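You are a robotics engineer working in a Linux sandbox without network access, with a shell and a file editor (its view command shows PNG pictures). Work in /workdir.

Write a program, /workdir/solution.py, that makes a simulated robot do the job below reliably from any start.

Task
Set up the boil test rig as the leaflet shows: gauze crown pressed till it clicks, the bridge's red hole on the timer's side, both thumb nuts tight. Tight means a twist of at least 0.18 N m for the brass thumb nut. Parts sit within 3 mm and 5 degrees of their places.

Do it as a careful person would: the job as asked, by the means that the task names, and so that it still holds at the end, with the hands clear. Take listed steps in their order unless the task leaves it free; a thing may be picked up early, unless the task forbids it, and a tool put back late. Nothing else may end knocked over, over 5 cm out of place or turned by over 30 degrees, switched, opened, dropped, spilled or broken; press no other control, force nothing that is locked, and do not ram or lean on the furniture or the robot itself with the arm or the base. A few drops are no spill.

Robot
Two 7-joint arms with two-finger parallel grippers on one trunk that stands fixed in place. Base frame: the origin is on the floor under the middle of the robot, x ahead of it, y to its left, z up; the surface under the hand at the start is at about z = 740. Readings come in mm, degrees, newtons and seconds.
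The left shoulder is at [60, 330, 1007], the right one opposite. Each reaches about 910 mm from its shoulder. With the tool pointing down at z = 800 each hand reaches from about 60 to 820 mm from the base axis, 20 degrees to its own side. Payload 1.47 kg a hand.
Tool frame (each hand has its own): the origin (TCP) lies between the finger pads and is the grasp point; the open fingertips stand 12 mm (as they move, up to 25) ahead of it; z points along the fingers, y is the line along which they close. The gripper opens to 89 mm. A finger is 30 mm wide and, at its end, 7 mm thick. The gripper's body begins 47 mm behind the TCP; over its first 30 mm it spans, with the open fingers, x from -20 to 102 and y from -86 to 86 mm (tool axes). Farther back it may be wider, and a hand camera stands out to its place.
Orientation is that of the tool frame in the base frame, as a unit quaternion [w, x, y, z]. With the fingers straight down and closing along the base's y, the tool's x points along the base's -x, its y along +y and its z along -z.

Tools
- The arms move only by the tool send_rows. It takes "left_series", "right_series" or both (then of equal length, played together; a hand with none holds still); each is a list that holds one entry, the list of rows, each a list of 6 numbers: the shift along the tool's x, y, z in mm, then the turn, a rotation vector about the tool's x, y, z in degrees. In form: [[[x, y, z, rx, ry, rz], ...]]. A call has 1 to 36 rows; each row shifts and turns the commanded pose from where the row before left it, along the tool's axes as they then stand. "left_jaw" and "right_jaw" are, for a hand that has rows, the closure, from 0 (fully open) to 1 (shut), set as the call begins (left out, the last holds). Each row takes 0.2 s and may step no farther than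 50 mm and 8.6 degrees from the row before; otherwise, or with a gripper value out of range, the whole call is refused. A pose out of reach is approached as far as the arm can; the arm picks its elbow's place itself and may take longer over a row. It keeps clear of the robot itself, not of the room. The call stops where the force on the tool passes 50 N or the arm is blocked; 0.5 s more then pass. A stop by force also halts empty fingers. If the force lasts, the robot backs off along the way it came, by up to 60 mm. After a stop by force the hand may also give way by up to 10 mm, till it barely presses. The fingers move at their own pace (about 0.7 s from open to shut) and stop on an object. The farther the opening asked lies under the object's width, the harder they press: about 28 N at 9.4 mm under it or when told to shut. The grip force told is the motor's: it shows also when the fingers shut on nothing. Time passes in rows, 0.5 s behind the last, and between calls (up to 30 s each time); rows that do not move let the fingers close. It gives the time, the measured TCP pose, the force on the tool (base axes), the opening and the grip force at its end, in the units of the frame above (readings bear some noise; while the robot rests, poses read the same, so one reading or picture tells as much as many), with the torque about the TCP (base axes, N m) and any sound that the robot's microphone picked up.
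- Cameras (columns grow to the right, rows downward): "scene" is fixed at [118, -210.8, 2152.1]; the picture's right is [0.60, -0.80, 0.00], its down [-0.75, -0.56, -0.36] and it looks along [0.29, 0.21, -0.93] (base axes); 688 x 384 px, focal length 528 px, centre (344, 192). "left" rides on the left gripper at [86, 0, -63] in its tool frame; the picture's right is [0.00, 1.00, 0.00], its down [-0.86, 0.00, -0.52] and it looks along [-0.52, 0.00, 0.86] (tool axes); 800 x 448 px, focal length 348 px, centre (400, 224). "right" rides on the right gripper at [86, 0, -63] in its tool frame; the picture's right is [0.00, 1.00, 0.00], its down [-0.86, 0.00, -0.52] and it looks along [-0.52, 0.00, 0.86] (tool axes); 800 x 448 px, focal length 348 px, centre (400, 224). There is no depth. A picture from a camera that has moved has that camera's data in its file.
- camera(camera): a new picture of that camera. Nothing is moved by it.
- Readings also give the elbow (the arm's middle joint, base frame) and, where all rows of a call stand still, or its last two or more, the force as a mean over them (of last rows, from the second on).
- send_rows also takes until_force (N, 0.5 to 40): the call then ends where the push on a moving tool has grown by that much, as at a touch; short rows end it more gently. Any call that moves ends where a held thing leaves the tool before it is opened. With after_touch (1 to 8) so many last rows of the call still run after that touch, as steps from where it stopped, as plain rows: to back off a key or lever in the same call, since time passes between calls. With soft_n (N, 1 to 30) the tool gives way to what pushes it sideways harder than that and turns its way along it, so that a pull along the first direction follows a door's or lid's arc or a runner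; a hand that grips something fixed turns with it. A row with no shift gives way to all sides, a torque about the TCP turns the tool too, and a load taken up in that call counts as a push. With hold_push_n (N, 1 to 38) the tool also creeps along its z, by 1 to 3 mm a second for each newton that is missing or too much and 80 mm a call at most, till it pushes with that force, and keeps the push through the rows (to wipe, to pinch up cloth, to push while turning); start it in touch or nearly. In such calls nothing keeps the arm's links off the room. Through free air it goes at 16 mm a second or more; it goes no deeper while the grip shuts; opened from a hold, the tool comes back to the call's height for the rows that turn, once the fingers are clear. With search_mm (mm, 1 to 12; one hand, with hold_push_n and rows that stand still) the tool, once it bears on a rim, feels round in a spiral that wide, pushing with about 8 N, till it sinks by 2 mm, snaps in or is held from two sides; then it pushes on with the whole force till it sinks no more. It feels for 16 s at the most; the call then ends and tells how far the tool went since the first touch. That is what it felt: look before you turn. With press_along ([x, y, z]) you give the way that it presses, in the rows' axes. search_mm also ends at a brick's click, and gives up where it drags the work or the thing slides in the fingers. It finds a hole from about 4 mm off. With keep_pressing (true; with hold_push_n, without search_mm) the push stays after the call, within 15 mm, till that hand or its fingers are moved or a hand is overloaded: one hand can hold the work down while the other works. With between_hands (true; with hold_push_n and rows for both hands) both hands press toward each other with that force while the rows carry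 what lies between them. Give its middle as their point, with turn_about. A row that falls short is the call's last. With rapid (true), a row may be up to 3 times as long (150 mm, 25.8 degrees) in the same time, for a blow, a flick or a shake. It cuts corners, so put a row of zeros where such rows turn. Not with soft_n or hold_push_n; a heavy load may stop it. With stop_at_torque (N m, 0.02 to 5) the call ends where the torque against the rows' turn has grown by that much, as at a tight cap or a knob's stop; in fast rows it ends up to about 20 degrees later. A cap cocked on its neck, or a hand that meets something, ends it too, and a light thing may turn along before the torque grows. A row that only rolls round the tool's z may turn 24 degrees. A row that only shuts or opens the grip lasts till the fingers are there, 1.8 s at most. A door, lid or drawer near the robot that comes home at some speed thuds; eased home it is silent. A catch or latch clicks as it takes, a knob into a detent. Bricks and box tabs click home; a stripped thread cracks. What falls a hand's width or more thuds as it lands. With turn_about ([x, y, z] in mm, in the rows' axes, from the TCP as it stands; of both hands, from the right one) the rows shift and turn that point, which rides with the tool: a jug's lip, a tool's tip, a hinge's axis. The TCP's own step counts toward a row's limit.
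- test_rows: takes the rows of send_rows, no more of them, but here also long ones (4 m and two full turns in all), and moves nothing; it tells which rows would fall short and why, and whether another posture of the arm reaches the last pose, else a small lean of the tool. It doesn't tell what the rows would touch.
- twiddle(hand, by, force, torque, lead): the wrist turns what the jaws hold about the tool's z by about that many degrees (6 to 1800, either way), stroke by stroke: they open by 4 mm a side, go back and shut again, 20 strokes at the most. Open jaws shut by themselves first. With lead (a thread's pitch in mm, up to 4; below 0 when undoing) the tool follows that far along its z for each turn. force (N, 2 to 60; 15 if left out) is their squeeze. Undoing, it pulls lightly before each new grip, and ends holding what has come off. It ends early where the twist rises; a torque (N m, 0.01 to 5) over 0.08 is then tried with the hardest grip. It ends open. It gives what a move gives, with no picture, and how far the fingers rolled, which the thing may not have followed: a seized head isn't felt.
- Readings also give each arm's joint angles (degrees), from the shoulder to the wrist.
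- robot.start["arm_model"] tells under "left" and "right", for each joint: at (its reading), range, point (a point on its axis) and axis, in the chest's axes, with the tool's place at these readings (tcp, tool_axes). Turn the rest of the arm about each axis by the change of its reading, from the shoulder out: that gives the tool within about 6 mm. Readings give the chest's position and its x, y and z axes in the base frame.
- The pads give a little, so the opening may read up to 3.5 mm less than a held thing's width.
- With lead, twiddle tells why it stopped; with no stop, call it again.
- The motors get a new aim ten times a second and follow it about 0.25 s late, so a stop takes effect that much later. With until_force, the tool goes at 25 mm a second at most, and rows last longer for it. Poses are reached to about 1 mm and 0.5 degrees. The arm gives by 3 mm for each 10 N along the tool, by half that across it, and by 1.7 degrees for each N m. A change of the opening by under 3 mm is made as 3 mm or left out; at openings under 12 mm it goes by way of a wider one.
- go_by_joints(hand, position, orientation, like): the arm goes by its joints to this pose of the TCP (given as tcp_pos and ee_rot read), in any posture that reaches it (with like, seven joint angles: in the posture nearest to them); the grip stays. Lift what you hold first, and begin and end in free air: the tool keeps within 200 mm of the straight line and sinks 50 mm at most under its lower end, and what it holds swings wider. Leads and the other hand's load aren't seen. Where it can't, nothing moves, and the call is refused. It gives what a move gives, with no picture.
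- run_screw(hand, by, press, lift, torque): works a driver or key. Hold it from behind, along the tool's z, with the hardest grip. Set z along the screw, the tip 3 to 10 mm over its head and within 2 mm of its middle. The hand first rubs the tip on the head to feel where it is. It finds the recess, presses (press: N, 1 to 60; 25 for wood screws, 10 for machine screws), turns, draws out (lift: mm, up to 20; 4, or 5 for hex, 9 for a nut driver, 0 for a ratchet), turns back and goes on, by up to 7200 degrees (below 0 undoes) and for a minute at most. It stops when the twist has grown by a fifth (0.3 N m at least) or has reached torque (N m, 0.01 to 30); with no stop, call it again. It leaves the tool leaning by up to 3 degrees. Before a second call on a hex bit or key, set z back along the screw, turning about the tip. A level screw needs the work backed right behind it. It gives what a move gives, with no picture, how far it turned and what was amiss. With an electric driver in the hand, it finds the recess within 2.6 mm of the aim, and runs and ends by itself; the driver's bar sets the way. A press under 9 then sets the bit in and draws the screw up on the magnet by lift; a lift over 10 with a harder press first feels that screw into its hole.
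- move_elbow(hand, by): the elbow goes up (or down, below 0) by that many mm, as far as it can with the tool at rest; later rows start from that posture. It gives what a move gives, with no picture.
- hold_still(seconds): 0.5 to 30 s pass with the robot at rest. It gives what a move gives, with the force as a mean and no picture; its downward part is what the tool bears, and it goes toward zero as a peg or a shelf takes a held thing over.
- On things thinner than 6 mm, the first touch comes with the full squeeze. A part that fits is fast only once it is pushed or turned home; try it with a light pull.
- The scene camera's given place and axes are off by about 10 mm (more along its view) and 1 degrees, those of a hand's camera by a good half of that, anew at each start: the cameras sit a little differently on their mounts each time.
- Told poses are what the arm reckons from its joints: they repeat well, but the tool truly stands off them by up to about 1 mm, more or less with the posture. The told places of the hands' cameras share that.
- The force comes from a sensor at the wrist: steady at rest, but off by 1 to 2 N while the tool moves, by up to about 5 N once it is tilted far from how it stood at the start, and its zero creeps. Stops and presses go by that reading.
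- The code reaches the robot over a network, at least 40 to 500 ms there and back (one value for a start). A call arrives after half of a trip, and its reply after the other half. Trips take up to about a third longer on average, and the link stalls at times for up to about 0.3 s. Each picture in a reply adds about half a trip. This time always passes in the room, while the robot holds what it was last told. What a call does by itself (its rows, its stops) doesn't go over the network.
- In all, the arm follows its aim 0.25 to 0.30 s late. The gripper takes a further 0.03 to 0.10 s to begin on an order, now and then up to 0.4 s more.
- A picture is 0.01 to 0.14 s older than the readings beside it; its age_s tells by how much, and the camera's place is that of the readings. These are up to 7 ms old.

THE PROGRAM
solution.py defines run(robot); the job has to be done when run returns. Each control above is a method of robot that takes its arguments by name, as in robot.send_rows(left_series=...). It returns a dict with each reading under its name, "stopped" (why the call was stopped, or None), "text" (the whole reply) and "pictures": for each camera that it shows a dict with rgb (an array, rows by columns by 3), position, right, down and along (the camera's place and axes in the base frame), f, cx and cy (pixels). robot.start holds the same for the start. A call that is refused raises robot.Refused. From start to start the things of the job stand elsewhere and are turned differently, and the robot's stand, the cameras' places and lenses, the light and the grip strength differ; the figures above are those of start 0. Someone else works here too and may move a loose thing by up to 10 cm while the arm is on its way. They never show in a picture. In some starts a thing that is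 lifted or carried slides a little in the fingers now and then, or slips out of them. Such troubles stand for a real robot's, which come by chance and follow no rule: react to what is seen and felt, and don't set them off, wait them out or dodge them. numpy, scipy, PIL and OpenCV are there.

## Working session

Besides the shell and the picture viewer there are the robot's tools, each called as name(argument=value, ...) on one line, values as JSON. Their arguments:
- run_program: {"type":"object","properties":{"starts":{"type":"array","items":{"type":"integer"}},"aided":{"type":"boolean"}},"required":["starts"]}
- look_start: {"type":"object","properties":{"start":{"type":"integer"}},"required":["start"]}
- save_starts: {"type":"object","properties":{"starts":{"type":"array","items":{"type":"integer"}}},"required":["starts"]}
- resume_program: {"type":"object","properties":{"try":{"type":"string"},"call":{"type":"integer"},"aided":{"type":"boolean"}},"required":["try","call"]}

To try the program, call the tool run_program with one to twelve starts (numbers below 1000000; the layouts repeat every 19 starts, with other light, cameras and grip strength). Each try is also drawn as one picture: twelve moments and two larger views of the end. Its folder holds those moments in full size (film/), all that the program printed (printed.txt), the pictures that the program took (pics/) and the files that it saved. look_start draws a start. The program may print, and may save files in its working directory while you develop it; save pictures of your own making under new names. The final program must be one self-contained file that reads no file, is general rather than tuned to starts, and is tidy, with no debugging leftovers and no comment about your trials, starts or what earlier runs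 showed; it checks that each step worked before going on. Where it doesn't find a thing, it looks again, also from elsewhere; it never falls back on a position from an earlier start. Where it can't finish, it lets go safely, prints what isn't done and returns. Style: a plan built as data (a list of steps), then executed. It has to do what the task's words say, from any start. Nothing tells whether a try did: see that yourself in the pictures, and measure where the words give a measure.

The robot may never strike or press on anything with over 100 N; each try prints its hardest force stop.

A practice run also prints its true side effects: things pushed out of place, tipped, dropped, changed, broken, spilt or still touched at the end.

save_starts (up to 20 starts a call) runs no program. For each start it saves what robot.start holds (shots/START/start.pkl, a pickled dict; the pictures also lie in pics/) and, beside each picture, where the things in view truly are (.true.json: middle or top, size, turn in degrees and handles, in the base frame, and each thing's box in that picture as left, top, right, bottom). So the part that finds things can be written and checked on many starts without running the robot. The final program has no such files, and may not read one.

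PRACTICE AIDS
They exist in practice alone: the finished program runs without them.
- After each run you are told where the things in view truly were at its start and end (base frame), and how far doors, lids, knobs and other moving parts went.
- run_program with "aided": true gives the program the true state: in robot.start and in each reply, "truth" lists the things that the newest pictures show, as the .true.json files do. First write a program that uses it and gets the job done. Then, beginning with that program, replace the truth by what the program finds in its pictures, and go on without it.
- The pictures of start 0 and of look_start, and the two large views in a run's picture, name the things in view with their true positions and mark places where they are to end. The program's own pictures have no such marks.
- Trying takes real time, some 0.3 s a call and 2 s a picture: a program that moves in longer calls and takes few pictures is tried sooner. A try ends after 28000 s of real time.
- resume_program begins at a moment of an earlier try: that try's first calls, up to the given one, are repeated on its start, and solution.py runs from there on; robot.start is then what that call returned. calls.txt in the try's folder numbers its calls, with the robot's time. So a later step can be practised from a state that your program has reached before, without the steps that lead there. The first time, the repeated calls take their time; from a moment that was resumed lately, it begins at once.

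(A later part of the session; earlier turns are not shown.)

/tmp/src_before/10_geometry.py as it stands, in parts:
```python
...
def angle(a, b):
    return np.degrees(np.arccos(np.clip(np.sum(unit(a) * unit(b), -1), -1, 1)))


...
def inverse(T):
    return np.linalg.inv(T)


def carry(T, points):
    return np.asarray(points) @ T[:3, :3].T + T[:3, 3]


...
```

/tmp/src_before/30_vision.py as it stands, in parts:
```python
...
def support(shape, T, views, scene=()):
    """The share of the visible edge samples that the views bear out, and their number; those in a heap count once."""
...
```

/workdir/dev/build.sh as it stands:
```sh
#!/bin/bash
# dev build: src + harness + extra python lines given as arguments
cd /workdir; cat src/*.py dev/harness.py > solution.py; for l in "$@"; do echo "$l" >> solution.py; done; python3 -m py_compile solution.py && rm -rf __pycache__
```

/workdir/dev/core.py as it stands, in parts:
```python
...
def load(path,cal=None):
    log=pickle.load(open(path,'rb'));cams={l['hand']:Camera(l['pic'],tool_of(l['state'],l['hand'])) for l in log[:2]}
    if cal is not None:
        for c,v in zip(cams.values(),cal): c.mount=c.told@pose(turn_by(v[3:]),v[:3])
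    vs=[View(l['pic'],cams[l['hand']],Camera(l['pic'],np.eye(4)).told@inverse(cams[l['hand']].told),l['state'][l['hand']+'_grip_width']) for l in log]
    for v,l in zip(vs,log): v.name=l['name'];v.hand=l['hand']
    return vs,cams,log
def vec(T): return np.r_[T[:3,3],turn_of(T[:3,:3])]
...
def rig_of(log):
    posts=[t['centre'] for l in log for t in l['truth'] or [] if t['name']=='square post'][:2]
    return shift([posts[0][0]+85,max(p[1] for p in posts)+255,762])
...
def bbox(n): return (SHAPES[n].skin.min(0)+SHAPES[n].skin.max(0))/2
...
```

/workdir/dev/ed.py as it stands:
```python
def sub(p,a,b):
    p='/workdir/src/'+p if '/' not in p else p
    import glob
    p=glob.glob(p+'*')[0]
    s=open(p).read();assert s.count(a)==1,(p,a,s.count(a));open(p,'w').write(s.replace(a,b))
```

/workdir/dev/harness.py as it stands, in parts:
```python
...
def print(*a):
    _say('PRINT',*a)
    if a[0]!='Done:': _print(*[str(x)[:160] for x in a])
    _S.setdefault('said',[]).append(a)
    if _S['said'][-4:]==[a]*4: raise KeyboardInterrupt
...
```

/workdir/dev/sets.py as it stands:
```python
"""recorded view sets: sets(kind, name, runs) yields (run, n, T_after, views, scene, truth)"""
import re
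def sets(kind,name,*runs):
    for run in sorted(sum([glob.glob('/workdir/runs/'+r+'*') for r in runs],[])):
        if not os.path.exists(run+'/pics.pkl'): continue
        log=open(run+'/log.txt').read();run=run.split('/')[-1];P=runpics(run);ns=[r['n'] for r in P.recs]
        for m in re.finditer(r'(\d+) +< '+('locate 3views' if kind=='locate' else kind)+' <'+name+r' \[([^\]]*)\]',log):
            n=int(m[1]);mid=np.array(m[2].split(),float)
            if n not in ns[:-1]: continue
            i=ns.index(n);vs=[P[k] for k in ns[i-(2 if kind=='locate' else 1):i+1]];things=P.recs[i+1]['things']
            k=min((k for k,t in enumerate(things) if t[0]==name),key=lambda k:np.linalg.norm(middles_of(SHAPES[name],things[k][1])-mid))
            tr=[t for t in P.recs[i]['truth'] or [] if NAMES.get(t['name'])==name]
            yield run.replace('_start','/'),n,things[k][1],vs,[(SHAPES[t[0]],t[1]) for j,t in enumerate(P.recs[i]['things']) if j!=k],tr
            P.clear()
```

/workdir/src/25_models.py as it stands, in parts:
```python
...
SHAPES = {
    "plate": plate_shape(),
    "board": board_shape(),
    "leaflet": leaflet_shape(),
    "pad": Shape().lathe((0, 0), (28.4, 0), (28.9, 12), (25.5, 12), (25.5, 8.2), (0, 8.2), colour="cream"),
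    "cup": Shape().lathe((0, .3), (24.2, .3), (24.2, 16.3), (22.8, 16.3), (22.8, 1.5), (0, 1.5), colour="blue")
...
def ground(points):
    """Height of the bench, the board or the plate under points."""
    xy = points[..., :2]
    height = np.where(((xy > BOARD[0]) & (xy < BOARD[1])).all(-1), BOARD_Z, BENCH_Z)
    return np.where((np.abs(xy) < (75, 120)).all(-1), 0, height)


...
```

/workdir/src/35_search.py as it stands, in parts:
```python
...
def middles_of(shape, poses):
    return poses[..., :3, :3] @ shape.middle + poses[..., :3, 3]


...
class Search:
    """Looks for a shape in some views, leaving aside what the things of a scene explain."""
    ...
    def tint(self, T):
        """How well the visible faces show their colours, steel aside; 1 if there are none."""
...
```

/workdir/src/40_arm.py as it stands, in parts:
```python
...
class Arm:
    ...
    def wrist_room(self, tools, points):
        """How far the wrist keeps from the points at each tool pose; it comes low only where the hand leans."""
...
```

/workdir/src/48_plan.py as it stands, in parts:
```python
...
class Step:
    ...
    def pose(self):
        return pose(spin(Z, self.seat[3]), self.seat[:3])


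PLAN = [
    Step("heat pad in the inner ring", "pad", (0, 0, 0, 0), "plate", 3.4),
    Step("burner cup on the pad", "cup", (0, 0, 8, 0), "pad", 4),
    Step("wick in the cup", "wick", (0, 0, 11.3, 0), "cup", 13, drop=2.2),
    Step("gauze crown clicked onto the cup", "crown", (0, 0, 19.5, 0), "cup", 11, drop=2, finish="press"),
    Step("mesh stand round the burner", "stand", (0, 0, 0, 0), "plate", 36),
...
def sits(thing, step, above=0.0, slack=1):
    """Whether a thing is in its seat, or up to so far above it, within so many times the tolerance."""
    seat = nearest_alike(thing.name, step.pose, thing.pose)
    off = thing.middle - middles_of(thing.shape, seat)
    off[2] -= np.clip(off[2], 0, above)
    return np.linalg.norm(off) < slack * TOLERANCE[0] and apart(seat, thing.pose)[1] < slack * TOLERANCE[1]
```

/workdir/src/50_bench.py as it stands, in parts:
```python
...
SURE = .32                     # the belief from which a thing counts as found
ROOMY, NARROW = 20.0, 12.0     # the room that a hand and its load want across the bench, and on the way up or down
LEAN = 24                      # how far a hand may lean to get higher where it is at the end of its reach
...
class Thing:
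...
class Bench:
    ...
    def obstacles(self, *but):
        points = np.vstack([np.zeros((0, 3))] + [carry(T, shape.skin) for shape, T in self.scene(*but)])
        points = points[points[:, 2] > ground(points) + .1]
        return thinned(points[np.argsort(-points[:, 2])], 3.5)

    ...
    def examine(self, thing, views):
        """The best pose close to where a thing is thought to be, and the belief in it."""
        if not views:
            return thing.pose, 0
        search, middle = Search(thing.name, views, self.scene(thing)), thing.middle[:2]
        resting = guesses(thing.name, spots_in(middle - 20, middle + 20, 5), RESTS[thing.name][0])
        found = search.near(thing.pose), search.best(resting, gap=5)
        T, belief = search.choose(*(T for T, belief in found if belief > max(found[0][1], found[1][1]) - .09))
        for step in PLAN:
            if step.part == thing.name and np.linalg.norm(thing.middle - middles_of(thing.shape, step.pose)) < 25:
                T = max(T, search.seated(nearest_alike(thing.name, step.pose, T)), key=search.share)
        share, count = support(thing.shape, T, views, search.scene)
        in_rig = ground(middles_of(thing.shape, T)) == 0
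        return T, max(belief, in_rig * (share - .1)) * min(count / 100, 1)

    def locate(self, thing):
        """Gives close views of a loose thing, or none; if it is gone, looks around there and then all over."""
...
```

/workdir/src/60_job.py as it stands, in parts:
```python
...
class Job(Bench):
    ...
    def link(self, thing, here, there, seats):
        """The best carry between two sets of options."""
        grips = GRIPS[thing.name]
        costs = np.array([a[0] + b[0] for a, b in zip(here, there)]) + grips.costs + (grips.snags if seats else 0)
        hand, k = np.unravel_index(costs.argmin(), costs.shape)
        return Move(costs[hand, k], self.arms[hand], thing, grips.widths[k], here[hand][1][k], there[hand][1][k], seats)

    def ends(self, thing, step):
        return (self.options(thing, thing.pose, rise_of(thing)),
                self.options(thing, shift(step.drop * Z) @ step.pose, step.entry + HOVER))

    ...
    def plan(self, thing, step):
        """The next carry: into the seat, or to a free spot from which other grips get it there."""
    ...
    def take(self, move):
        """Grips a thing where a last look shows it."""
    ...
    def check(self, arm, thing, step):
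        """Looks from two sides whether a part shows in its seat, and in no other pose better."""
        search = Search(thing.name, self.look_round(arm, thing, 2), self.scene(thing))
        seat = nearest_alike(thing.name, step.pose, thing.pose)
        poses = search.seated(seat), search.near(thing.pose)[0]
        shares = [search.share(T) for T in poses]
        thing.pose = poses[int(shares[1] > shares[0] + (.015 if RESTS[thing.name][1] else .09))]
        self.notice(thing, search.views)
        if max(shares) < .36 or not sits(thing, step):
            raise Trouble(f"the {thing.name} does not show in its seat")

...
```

```bash
cd /workdir; cat > /tmp/e.py <<'E'
exec(open('/workdir/dev/ed.py').read())
sub('50','''        share, count = support(thing.shape, T, views, search.scene)
        in_rig = ground(middles_of(thing.shape, T)) == 0
        return T, max(belief, in_rig * (share - .1)) * min(count / 100, 1)
''','''        share, count = support(thing.shape, T, views, search.scene)
        if ground(middles_of(thing.shape, T)) == 0 and search.tint(T) > TINTED:
            belief = max(belief, share - .1)    # in the rig, other things' edges lie too close for the cues
        return T, belief * min(count / 100, 1)
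''')
sub('50','''ROOMY, NARROW''' + ''' = 20.0''','''TINTED = .18                   # how much of its colours a thing in the rig has to show
ROOMY, NARROW = 20.0''')
sub('60','''        if max(shares) < .36 or not sits(thing, step):''','''        if max(shares) < .36 or search.tint(thing.pose) < TINTED or not sits(thing, step):''')
E
python3 /tmp/e.py; cat > /tmp/c4.py <<'E'
exec(open('/workdir/dev/core.py').read());exec(open('/workdir/dev/sets.py').read())
for run,n,T,vs,scene,tr in sets('locate','cup','030','028'):
    t=Search('cup',vs,scene).tint(T)
    if t<.2: print(run,n,vec(T),t,tr and (tr[0]['centre']-vs[0].rec['rig'][:3,3],tr[0]['tilt']))
E
cat > dev/plan.py <<'E'
exec(open('/workdir/dev/core.py').read())
def job_of(s):
    class Rb: start=pickle.load(open(f'shots/{s}/start.pkl','rb'))
    j=Job(Rb);C=rig_of(pickle.load(open(f'survey/{s}.pkl','rb')))
    for a in j.arms: a.rig=C
    j.things=[Thing("plate", np.eye(4)), Thing("board", np.eye(4))]+[Thing(n,T) for n,T,b in pickle.load(open(f'dev/det/det{s}.pkl','rb'))]
    return j
def pitch_of(T,tool):
    R=(inverse(T)@tool)[:3,:3];return np.degrees(np.arctan2(-R[2,0],-R[2,2]))
if __name__=='__main__':
  for s in eval(sys.argv[1]):
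    j=job_of(s);out=[];t=time.time()
    for step in PLAN:
        c=[x for x in j.things if x.name==step.part and x.loose]
        x=min(c,key=lambda x:len(c)>1 and j.link(x,*j.ends(x,step),True).cost);o=step.part[:3]+':'
        for _ in range(5 if len(sys.argv)<3 or step.part in sys.argv[2:] else 0):
            try: m=j.plan(x,step)
            except Trouble: o+='NONE%s'%[[int(np.isfinite(a[0]).sum()) for a in e] for e in j.ends(x,step)];break
            o+='%s%.0f/p%d'%(m.arm.hand[0],m.cost,round(pitch_of(x.pose,m.take)))
            if m.seats: break
            x.pose=m.leave@inverse(m.take)@x.pose;o+='w%d(l%d/%d t%d)>'%(m.width,angle(m.take[:3,2],-Z),angle(m.leave[:3,2],-Z),angle(x.pose[:3,2],Z))
        if len(o)>4: out.append(o)
        x.pose=step.pose;x.step=step
    print(s,'%ds'%(time.time()-t),*out,flush=True)
E
export OMP_NUM_THREADS=1; python3 /tmp/c4.py | head; (timeout 500 python3 dev/plan.py "range(0,19,2)"  > /tmp/o1 2>&1 &  timeout 500 python3 dev/plan.py "range(1,19,2)" > /tmp/o2 2>&1; wait); head -30 /tmp/o1 /tmp/o2 | cut -c1-420
```

```text
028/44 270 [   6.54   11.54   -0.3     0.      0.   -178.12] 0.04392630501189446 (array([-0.4 , -0.95, 16.02]), 0)
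028/44 289 [ 12.32  -5.53  -6.1  -20.4   -1.88 169.48] 0.04488543555850074 (array([-0.4 , -0.95, 16.02]), 0)
028/44 296 [   7.77   13.94    1.73   16.54    1.38 -162.78] 0.038888907033862885 (array([-0.4 , -0.95, 16.02]), 0)
028/44 316 [   1.81   12.93   -0.3    -0.     -0.   -171.38] 0.04639876473862138 (array([-0.4 , -0.95, 16.02]), 0)
028/44 364 [  13.      2.68    1.21    3.81    9.99 -178.43] 0.04144494568773092 (array([-0.4 , -0.95, 16.02]), 0)
==> /tmp/o1 <==
0 53s pad:l5/p22 cup:l5/p22 wic:l2/p0 cro:l1/p0 sta:l0/p0 pot:r1/p14 lid:r1/p14 scr:r8/p4 scr:l4/p-22 pos:l4/p-22 pos:r0/p-4 bri:l2/p0 nut:l1/p0 nut:r2/p-2 blu:r11/p92w4(l10/1 t90)>r6/p45 red:r1/p-14 tim:l4/p22
2 51s pad:l2/p0 cup:l2/p4 wic:l2/p-4 cro:l1/p-4 sta:l0/p-4 pot:r1/p-4 lid:r1/p8 scr:r5/p14 scr:l4/p-22 pos:r2/p-22 pos:r0/p0 bri:r2/p0 nut:l1/p0 nut:r4/p0 blu:r11/p-104w12(l5/0 t90)>r6/p45 red:r1/p-14 tim:r6/p22
4 49s pad:r1/p0 cup:r3/p0 wic:l3/p-14 cro:l2/p-14 sta:l2/p14 pot:r1/p8 lid:r1/p8 scr:r3/p4 scr:l3/p-4 pos:r0/p-8 pos:r0/p0 bri:r2/p0 nut:r1/p-4 nut:r1/p0 blu:r0/p-8 red:r0/p-8 tim:r10/p4w43(l25/3 t0)>l5/p22
6 38s pad:l2/p4 cup:l2/p0 wic:l6/p22 cro:l1/p0 sta:l0/p4 pot:r1/p-4 lid:r1/p14 scr:l3/p0 scr:l6/p14 pos:r2/p-14 pos:r0/p0 bri:l2/p0 nut:l0/p0 nut:r4/p0 blu:r8/p32 red:r0/p-8 tim:r5/p22
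8 95s pad:r2/p0 cup:l3/p8 wic:l12/p45w43(l22/45 t0)>l2/p4 cro:r1/p0 sta:l0/p4 pot:l2/p-8 lid:r1/p8 scr:r3/p0 scr:l2/p0 pos:r1/p4 pos:r0/p4 bri:l2/p0 nut:l0/p0 nut:r0/p0 blu:r0/p4 red:r12/p-80w4(l15/9 t90)>r6/p60 tim:r9/p8w43(l6/7 t0)>l5/p22
10 58s pad:r3/p-4 cup:l3/p-14 wic:l5/p22 cro:l2/p-14 sta:r2/p14 pot:r1/p-8 lid:r1/p-8 scr:l6/p-32 scr:r6/p-22 pos:r2/p-22 pos:r0/p-4 bri:r4/p8 nut:l4/p-8 nut:l10/p22w29(l33/21 t0)>r1/p-2 blu:r11/p-139w12(l7/0 t90)>r6/p45 red:r2/p22 tim:r8/p-45
12 58s pad:r1/p0 cup:l4/p-8 wic:l3/p-14 cro:r1/p-4 sta:l2/p-14 pot:r0/p8 lid:r0/p8 scr:r3/p4 scr:l6/p-32 pos:r0/p-8 pos:r0/p0 bri:r2/p0 nut:r2/p-4 nut:r8/p22w29(l18/21 t0)>r1/p0 blu:r11/p-92w4(l1/15 t90)>r6/p45 red:r0/p-8 tim:r8/p-45
14 85s pad:r2/p0 cup:l4/p8 wic:l2/p0 cro:l2/p22 sta:l1/p4 pot:r1/p14 lid:r2/p14 scr:r3/p0 scr:l2/p0 pos:r0/p4 pos:r0/p4 bri:r2/p0 nut:l1/p0 nut:r2/p0 blu:r12/p-97w12(l9/0 t90)>l6/p45 red:r0/p0 tim:r10/p4w43(l3/3 t0)>l4/p22

==> /tmp/o2 <==
1 108s pad:r5/p-4 cup:l2/p0 wic:l2/p-4 cro:l1/p4 sta:l0/p4 pot:l1/p8 lid:r1/p14 scr:l3/p-4 scr:l20/p-105w3(l20/24 t90)>l12/p-45w3(l48/45 t0)>l2/p0 pos:l1/p-4 pos:r0/p0 bri:l2/p0 nut:l1/p2 nut:l1/p2 blu:r10/p-90w34(l6/0 t90)>r7/p45 red:r5/p45 tim:l8/p22
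3 96s pad:r2/p0 cup:l2/p-4 wic:l2/p-4 cro:l2/p8 sta:l1/p-8 pot:r0/p4 lid:r1/p8 scr:l8/p-14w3(l13/14 t0)>l4/p-14 scr:NONE[[0, 2], [175, 146]] pos:r1/p-14 pos:r0/p0 bri:r2/p0 nut:l1/p-2 nut:r1/p0 blu:r11/p54w12(l17/0 t90)>l6/p45 red:r0/p-8 tim:l5/p22
5 61s pad:r3/p8 cup:l3/p8 wic:l2/p0 cro:l2/p8 sta:l1/p4 pot:r2/p14 lid:r2/p14 scr:r2/p0 scr:l3/p0 pos:r0/p4 pos:r0/p4 bri:r2/p0 nut:l1/p2 nut:r3/p4 blu:r8/p60 red:r0/p0 tim:r10/p0w29(l17/0 t0)>l5/p22
7 47s pad:l2/p4 cup:l1/p0 wic:l2/p4 cro:l1/p0 sta:l1/p-4 pot:r1/p8 lid:r1/p8 scr:r3/p0 scr:l2/p0 pos:r0/p-4 pos:r0/p0 bri:r2/p0 nut:l1/p2 nut:r1/p0 blu:r0/p-4 red:r6/p45 tim:l8/p22
9 83s pad:r2/p0 cup:r3/p0 wic:l4/p14 cro:r1/p0 sta:l1/p4 pot:r1/p4 lid:r1/p8 scr:r2/p0 scr:l3/p0 pos:r0/p4 pos:r0/p4 bri:r2/p0 nut:l1/p0 nut:r4/p6 blu:r12/p-65w12(l18/0 t90)>l6/p45 red:r0/p0 tim:r10/p4w43(l3/3 t0)>l5/p22
11 58s pad:l4/p22 cup:l2/p0 wic:l6/p22 cro:l1/p0 sta:l0/p0 pot:l1/p-4 lid:r1/p14 scr:l3/p8 scr:r3/p0 pos:l4/p-22 pos:r0/p-4 bri:l3/p0 nut:l0/p0 nut:l3/p-8 blu:r16/p135w4(l45/45 t89)>r6/p45 red:r1/p-14 tim:l6/p22
```

```bash
cd /workdir; cat > /tmp/p3.py <<'E'
import sys;__name__='x';exec(open('/workdir/dev/plan.py').read())
WRIST=float(sys.argv[1])
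j=job_of(3);sc=[t for t in j.things if t.name=='screen'];print([vec(t.pose) for t in sc])
for step in PLAN[:9]:
    c=[x for x in j.things if x.name==step.part and x.loose]
    x=min(c,key=lambda x:len(c)>1 and j.link(x,*j.ends(x,step),True).cost)
    for _ in range(5 if step.part=='screen' else 0):
        here=j.ends(x,step)[0]
        for arm,(cs,ts) in zip(j.arms,here):
            for k in np.argsort(cs)[:3]:
                if np.isfinite(cs[k]): WR=WRIST;WRIST=85;print('   ',arm.hand,'%.1f'%cs[k],ts[k][:3,3],'lean %.0f'%angle(ts[k][:3,2],-Z),arm.wrist_room(ts[k][None],j.obstacles(x)));WRIST=WR
        try: m=j.plan(x,step)
        except Trouble: print('NONE');break
        print(m.arm.hand,m.cost,m.seats,flush=True)
        if m.seats: break
        x.pose=m.leave@inverse(m.take)@x.pose
    x.pose=step.pose;x.step=step
E
export OMP_NUM_THREADS=1; (python3 /tmp/p3.py 1 > /tmp/o1 2>&1 &  python3 /tmp/p3.py 85 > /tmp/o2 2>&1; wait); head -40 /tmp/o1 /tmp/o2 | cut -c1-220; grep -h "take Move(.* screen" runs/028_start41/log.txt runs/026_start22/log.txt; grep -h "locate.*screen" runs/028_start41/log.txt
```

```text
==> /tmp/o1 <==
[array([ 78.4 , 205.65, -15.18, -12.11,  -1.67, -95.76]), array([-171.22,   35.05,  -19.78,   68.92,  -69.12,   69.62])]
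    left 0.4 [ 70.1  164.33  85.56] lean 14 [inf]
    left 0.4 [ 70.12 165.21  90.45] lean 14 [inf]
    left 0.4 [ 70.14 165.73  93.38] lean 14 [inf]
left 8.15184020227298 False
    right 1.7 [-56.34 199.12  82.  ] lean 14 [inf]
    right 1.8 [-56.94 199.17  86.92] lean 14 [inf]
    right 1.8 [-57.3  199.2   89.88] lean 14 [inf]
    left 0.0 [-32.06 200.55  90.49] lean 0 [inf]
    left 0.0 [-32.06 200.55  87.49] lean 0 [inf]
    left 0.0 [-52.36 198.77  90.49] lean 0 [inf]
left 3.8960765186063933 True
    left 3.8 [-207.71   43.3    28.06] lean 57 [inf]
    left 3.8 [-207.14   45.69   28.73] lean 57 [inf]
NONE

==> /tmp/o2 <==
[array([ 78.4 , 205.65, -15.18, -12.11,  -1.67, -95.76]), array([-171.22,   35.05,  -19.78,   68.92,  -69.12,   69.62])]
    left 0.4 [ 70.1  164.33  85.56] lean 14 [inf]
    left 0.4 [ 70.12 165.21  90.45] lean 14 [inf]
    left 0.4 [ 70.14 165.73  93.38] lean 14 [inf]
left 8.15184020227298 False
    right 1.7 [-56.34 199.12  82.  ] lean 14 [inf]
    right 1.8 [-56.94 199.17  86.92] lean 14 [inf]
    right 1.8 [-57.3  199.2   89.88] lean 14 [inf]
    left 0.0 [-32.06 200.55  90.49] lean 0 [inf]
    left 0.0 [-32.06 200.55  87.49] lean 0 [inf]
    left 0.0 [-52.36 198.77  90.49] lean 0 [inf]
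left 3.8960765186063933 True
    left 3.8 [-207.71   43.3    28.06] lean 57 [inf]
    left 3.8 [-207.14   45.69   28.73] lean 57 [inf]
NONE
 292 > take Move(right screen c5.0 w3 p-8 lean16/8 seat) [782s/1560s]
 321 > take Move(left screen c3.0 w3 p-8 lean10/8 seat) [857s/1636s]
 256 > take Move(right screen c5.1 w3 p-8 lean16/8 seat) [695s/1094s]
 282 > take Move(left screen c3.2 w3 p-8 lean10/8 seat) [768s/1172s]
 292 < locate 3views <screen [67.9 -249.5 31.3] t10>err[-0.1 0.8 -0.4] t10/10
 321 < locate 3views <screen [80. 173.5 31.6] t10>err[-1.1 2.1 -0.1] t10/10
```

```bash
cd /workdir; cat > /tmp/t.py <<'E'
exec(open('/workdir/dev/core.py').read());exec(open('/workdir/dev/sets.py').read())
for name,k,runs in eval(sys.argv[1]):
  for kind in('check','locate'):
    for run,n,T,vs,scene,tr in sets(kind,name,*runs):
        j=Job.__new__(Job);inv={id(s):n for n,s in SHAPES.items()};x=Thing(name,T);j.things=[Thing(inv[id(s)],U) for s,U in scene]+[x]
        j.look_round=lambda *a:vs;j.notice=lambda *a:None;t0=time.time()
        if kind=='check':
            try: j.check(None,x,PLAN[k]);r='ok'
            except Trouble as e: r=str(e)
            U=x.pose
        else: U,r=j.examine(x,vs)
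        print(kind,name,run,n,r,vec(U),tr and (carry(vs[0].rec['rig']@U,bbox(name))-tr[0]['centre']),'%.0fs'%(time.time()-t0),flush=True)
E
export OMP_NUM_THREADS=1; (timeout 200 python3 /tmp/t.py "[('wick',2,['030_start39','030_start51'])]" > /tmp/o1 2>&1 &  timeout 200 python3 /tmp/t.py "[('stand',4,['030_start56']),('pot',5,['030_start52']),('red',15,['030_start47'])]" > /tmp/o2 2>&1; wait); head -30 /tmp/o1 /tmp/o2 | cut -c1-200
```

```text
==> /tmp/o1 <==
check wick 030/39 176 ok [   1.45   -1.52   10.74    0.19    0.19 -150.13] [-0.36 -0.17 -1.13] 2s
check wick 030/51 182 ok [ 0.72 -0.84 10.8  -0.23  0.32 59.94] [-0.15 -1.08 -0.09] 2s
locate wick 030/39 158 0.536196354894745 [-117.08  380.72  -11.05  -33.97    4.26   14.49] [-0.12 -0.48 -0.83] 2s
locate wick 030/39 318 0.13737990039218229 [ 245.34 -207.44   -2.55  -76.46    2.64   79.29] [ 237.07 -198.03  -20.26] 2s
locate wick 030/39 351 0.2922165562351116 [ 249.23 -204.49   -0.53  -75.92    1.67   79.55] [ 240.88 -195.2   -18.15] 2s
locate wick 030/39 358 0.12583212414686787 [ 277.03 -178.55    1.23  -75.47   57.08  136.18] [ 268.7  -169.22  -16.41] 2s
locate wick 030/39 366 0.1240943267292499 [ 264.82 -186.16   -2.98  -78.69   33.78  116.21] [ 256.41 -176.92  -20.58] 2s
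locate wick 030/51 151 0.5166535668683087 [-233.53  350.44  -11.93   -0.96  -28.58    3.37] [-0.   -0.09  0.85] 2s
locate wick 030/51 166 0.5387735347077861 [-153.84  301.48  -10.02    0.      0.     -0.61] [-0.01  0.01  0.09] 2s

==> /tmp/o2 <==
check stand 030/56 349 the stand does not show in its seat [  -0.34    0.58    0.28   -0.03    0.25 -159.83] [-0.66 -0.03 -0.23] 7s
locate stand 030/56 333 0.5879971282963325 [-223.86  357.66  -13.1     8.64  -14.64 -117.86] [-0.49 -0.51  0.44] 10s
check pot 030/52 249 ok [ 0.2   0.14 56.25 -0.05  0.25  3.66] [-0.38 -0.17  0.64] 4s
check pot 030/52 259 the pot does not show in its seat [ 0.14  0.05 56.16 -0.03  0.25  4.96] [-0.45 -0.11  0.55] 4s
check pot 030/52 269 the pot does not show in its seat [ 0.35  0.49 56.02  0.13  0.19  4.68] [-0.27  0.21  0.43] 4s
check pot 030/52 318 ok [-0.17  0.01 56.25  0.04  0.21  1.01] [-0.76  0.32  0.65] 4s
locate pot 030/52 233 0.5101942802877927 [-182.26 -189.73   -9.99   -0.      0.      0.43] [-0.82  0.4   0.44] 7s
locate pot 030/52 255 0.535519487281893 [ 0.52  0.06 55.94 -0.09  0.15  3.73] [-0.11 -0.22  0.35] 12s
locate pot 030/52 265 0.5421661790940563 [ 0.07  0.18 56.26 -0.09  0.23  3.76] [-0.52 -0.09  0.65] 11s
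locate pot 030/52 299 0.5457977543353998 [ 0.06  0.16 56.04 -0.01  0.24  4.  ] [-0.53 -0.13  0.44] 9s
locate pot 030/52 305 0.5299381773115366 [ 0.1   0.26 56.06 -0.    0.19  3.84] [-0.52 -0.05  0.46] 10s
check red 030/47 760 ok [  0.32 -47.01  52.12  -0.4    0.06 -89.9 ] [-0.12 -0.56  0.23] 2s
locate red 030/47 663 0.5103753965347592 [  55.81 -341.44   -9.17    0.31   -0.58    0.1 ] [ 0.17 -1.14  1.34] 2s
locate red 030/47 694 0.5711261976305319 [-99.78 -25.84  -9.41  -8.98  19.13 -21.01] [0.32 0.56 1.24] 2s
locate red 030/47 737 0.49765742532013924 [-142.18  183.53   -8.33  -47.91   71.29   54.13] [-0.23  0.42 -0.12] 2s
```

```bash
cd /workdir; dev/build.sh; tail -3 solution.py
```

```text
    if not PROFILE: return _run2(robot)
    import cProfile,resource
    p=cProfile.Profile(_tm.process_time);p.runcall(_run2,robot);p.dump_stats('prof.out');_print('rss',resource.getrusage(0).ru_maxrss//1024)
```

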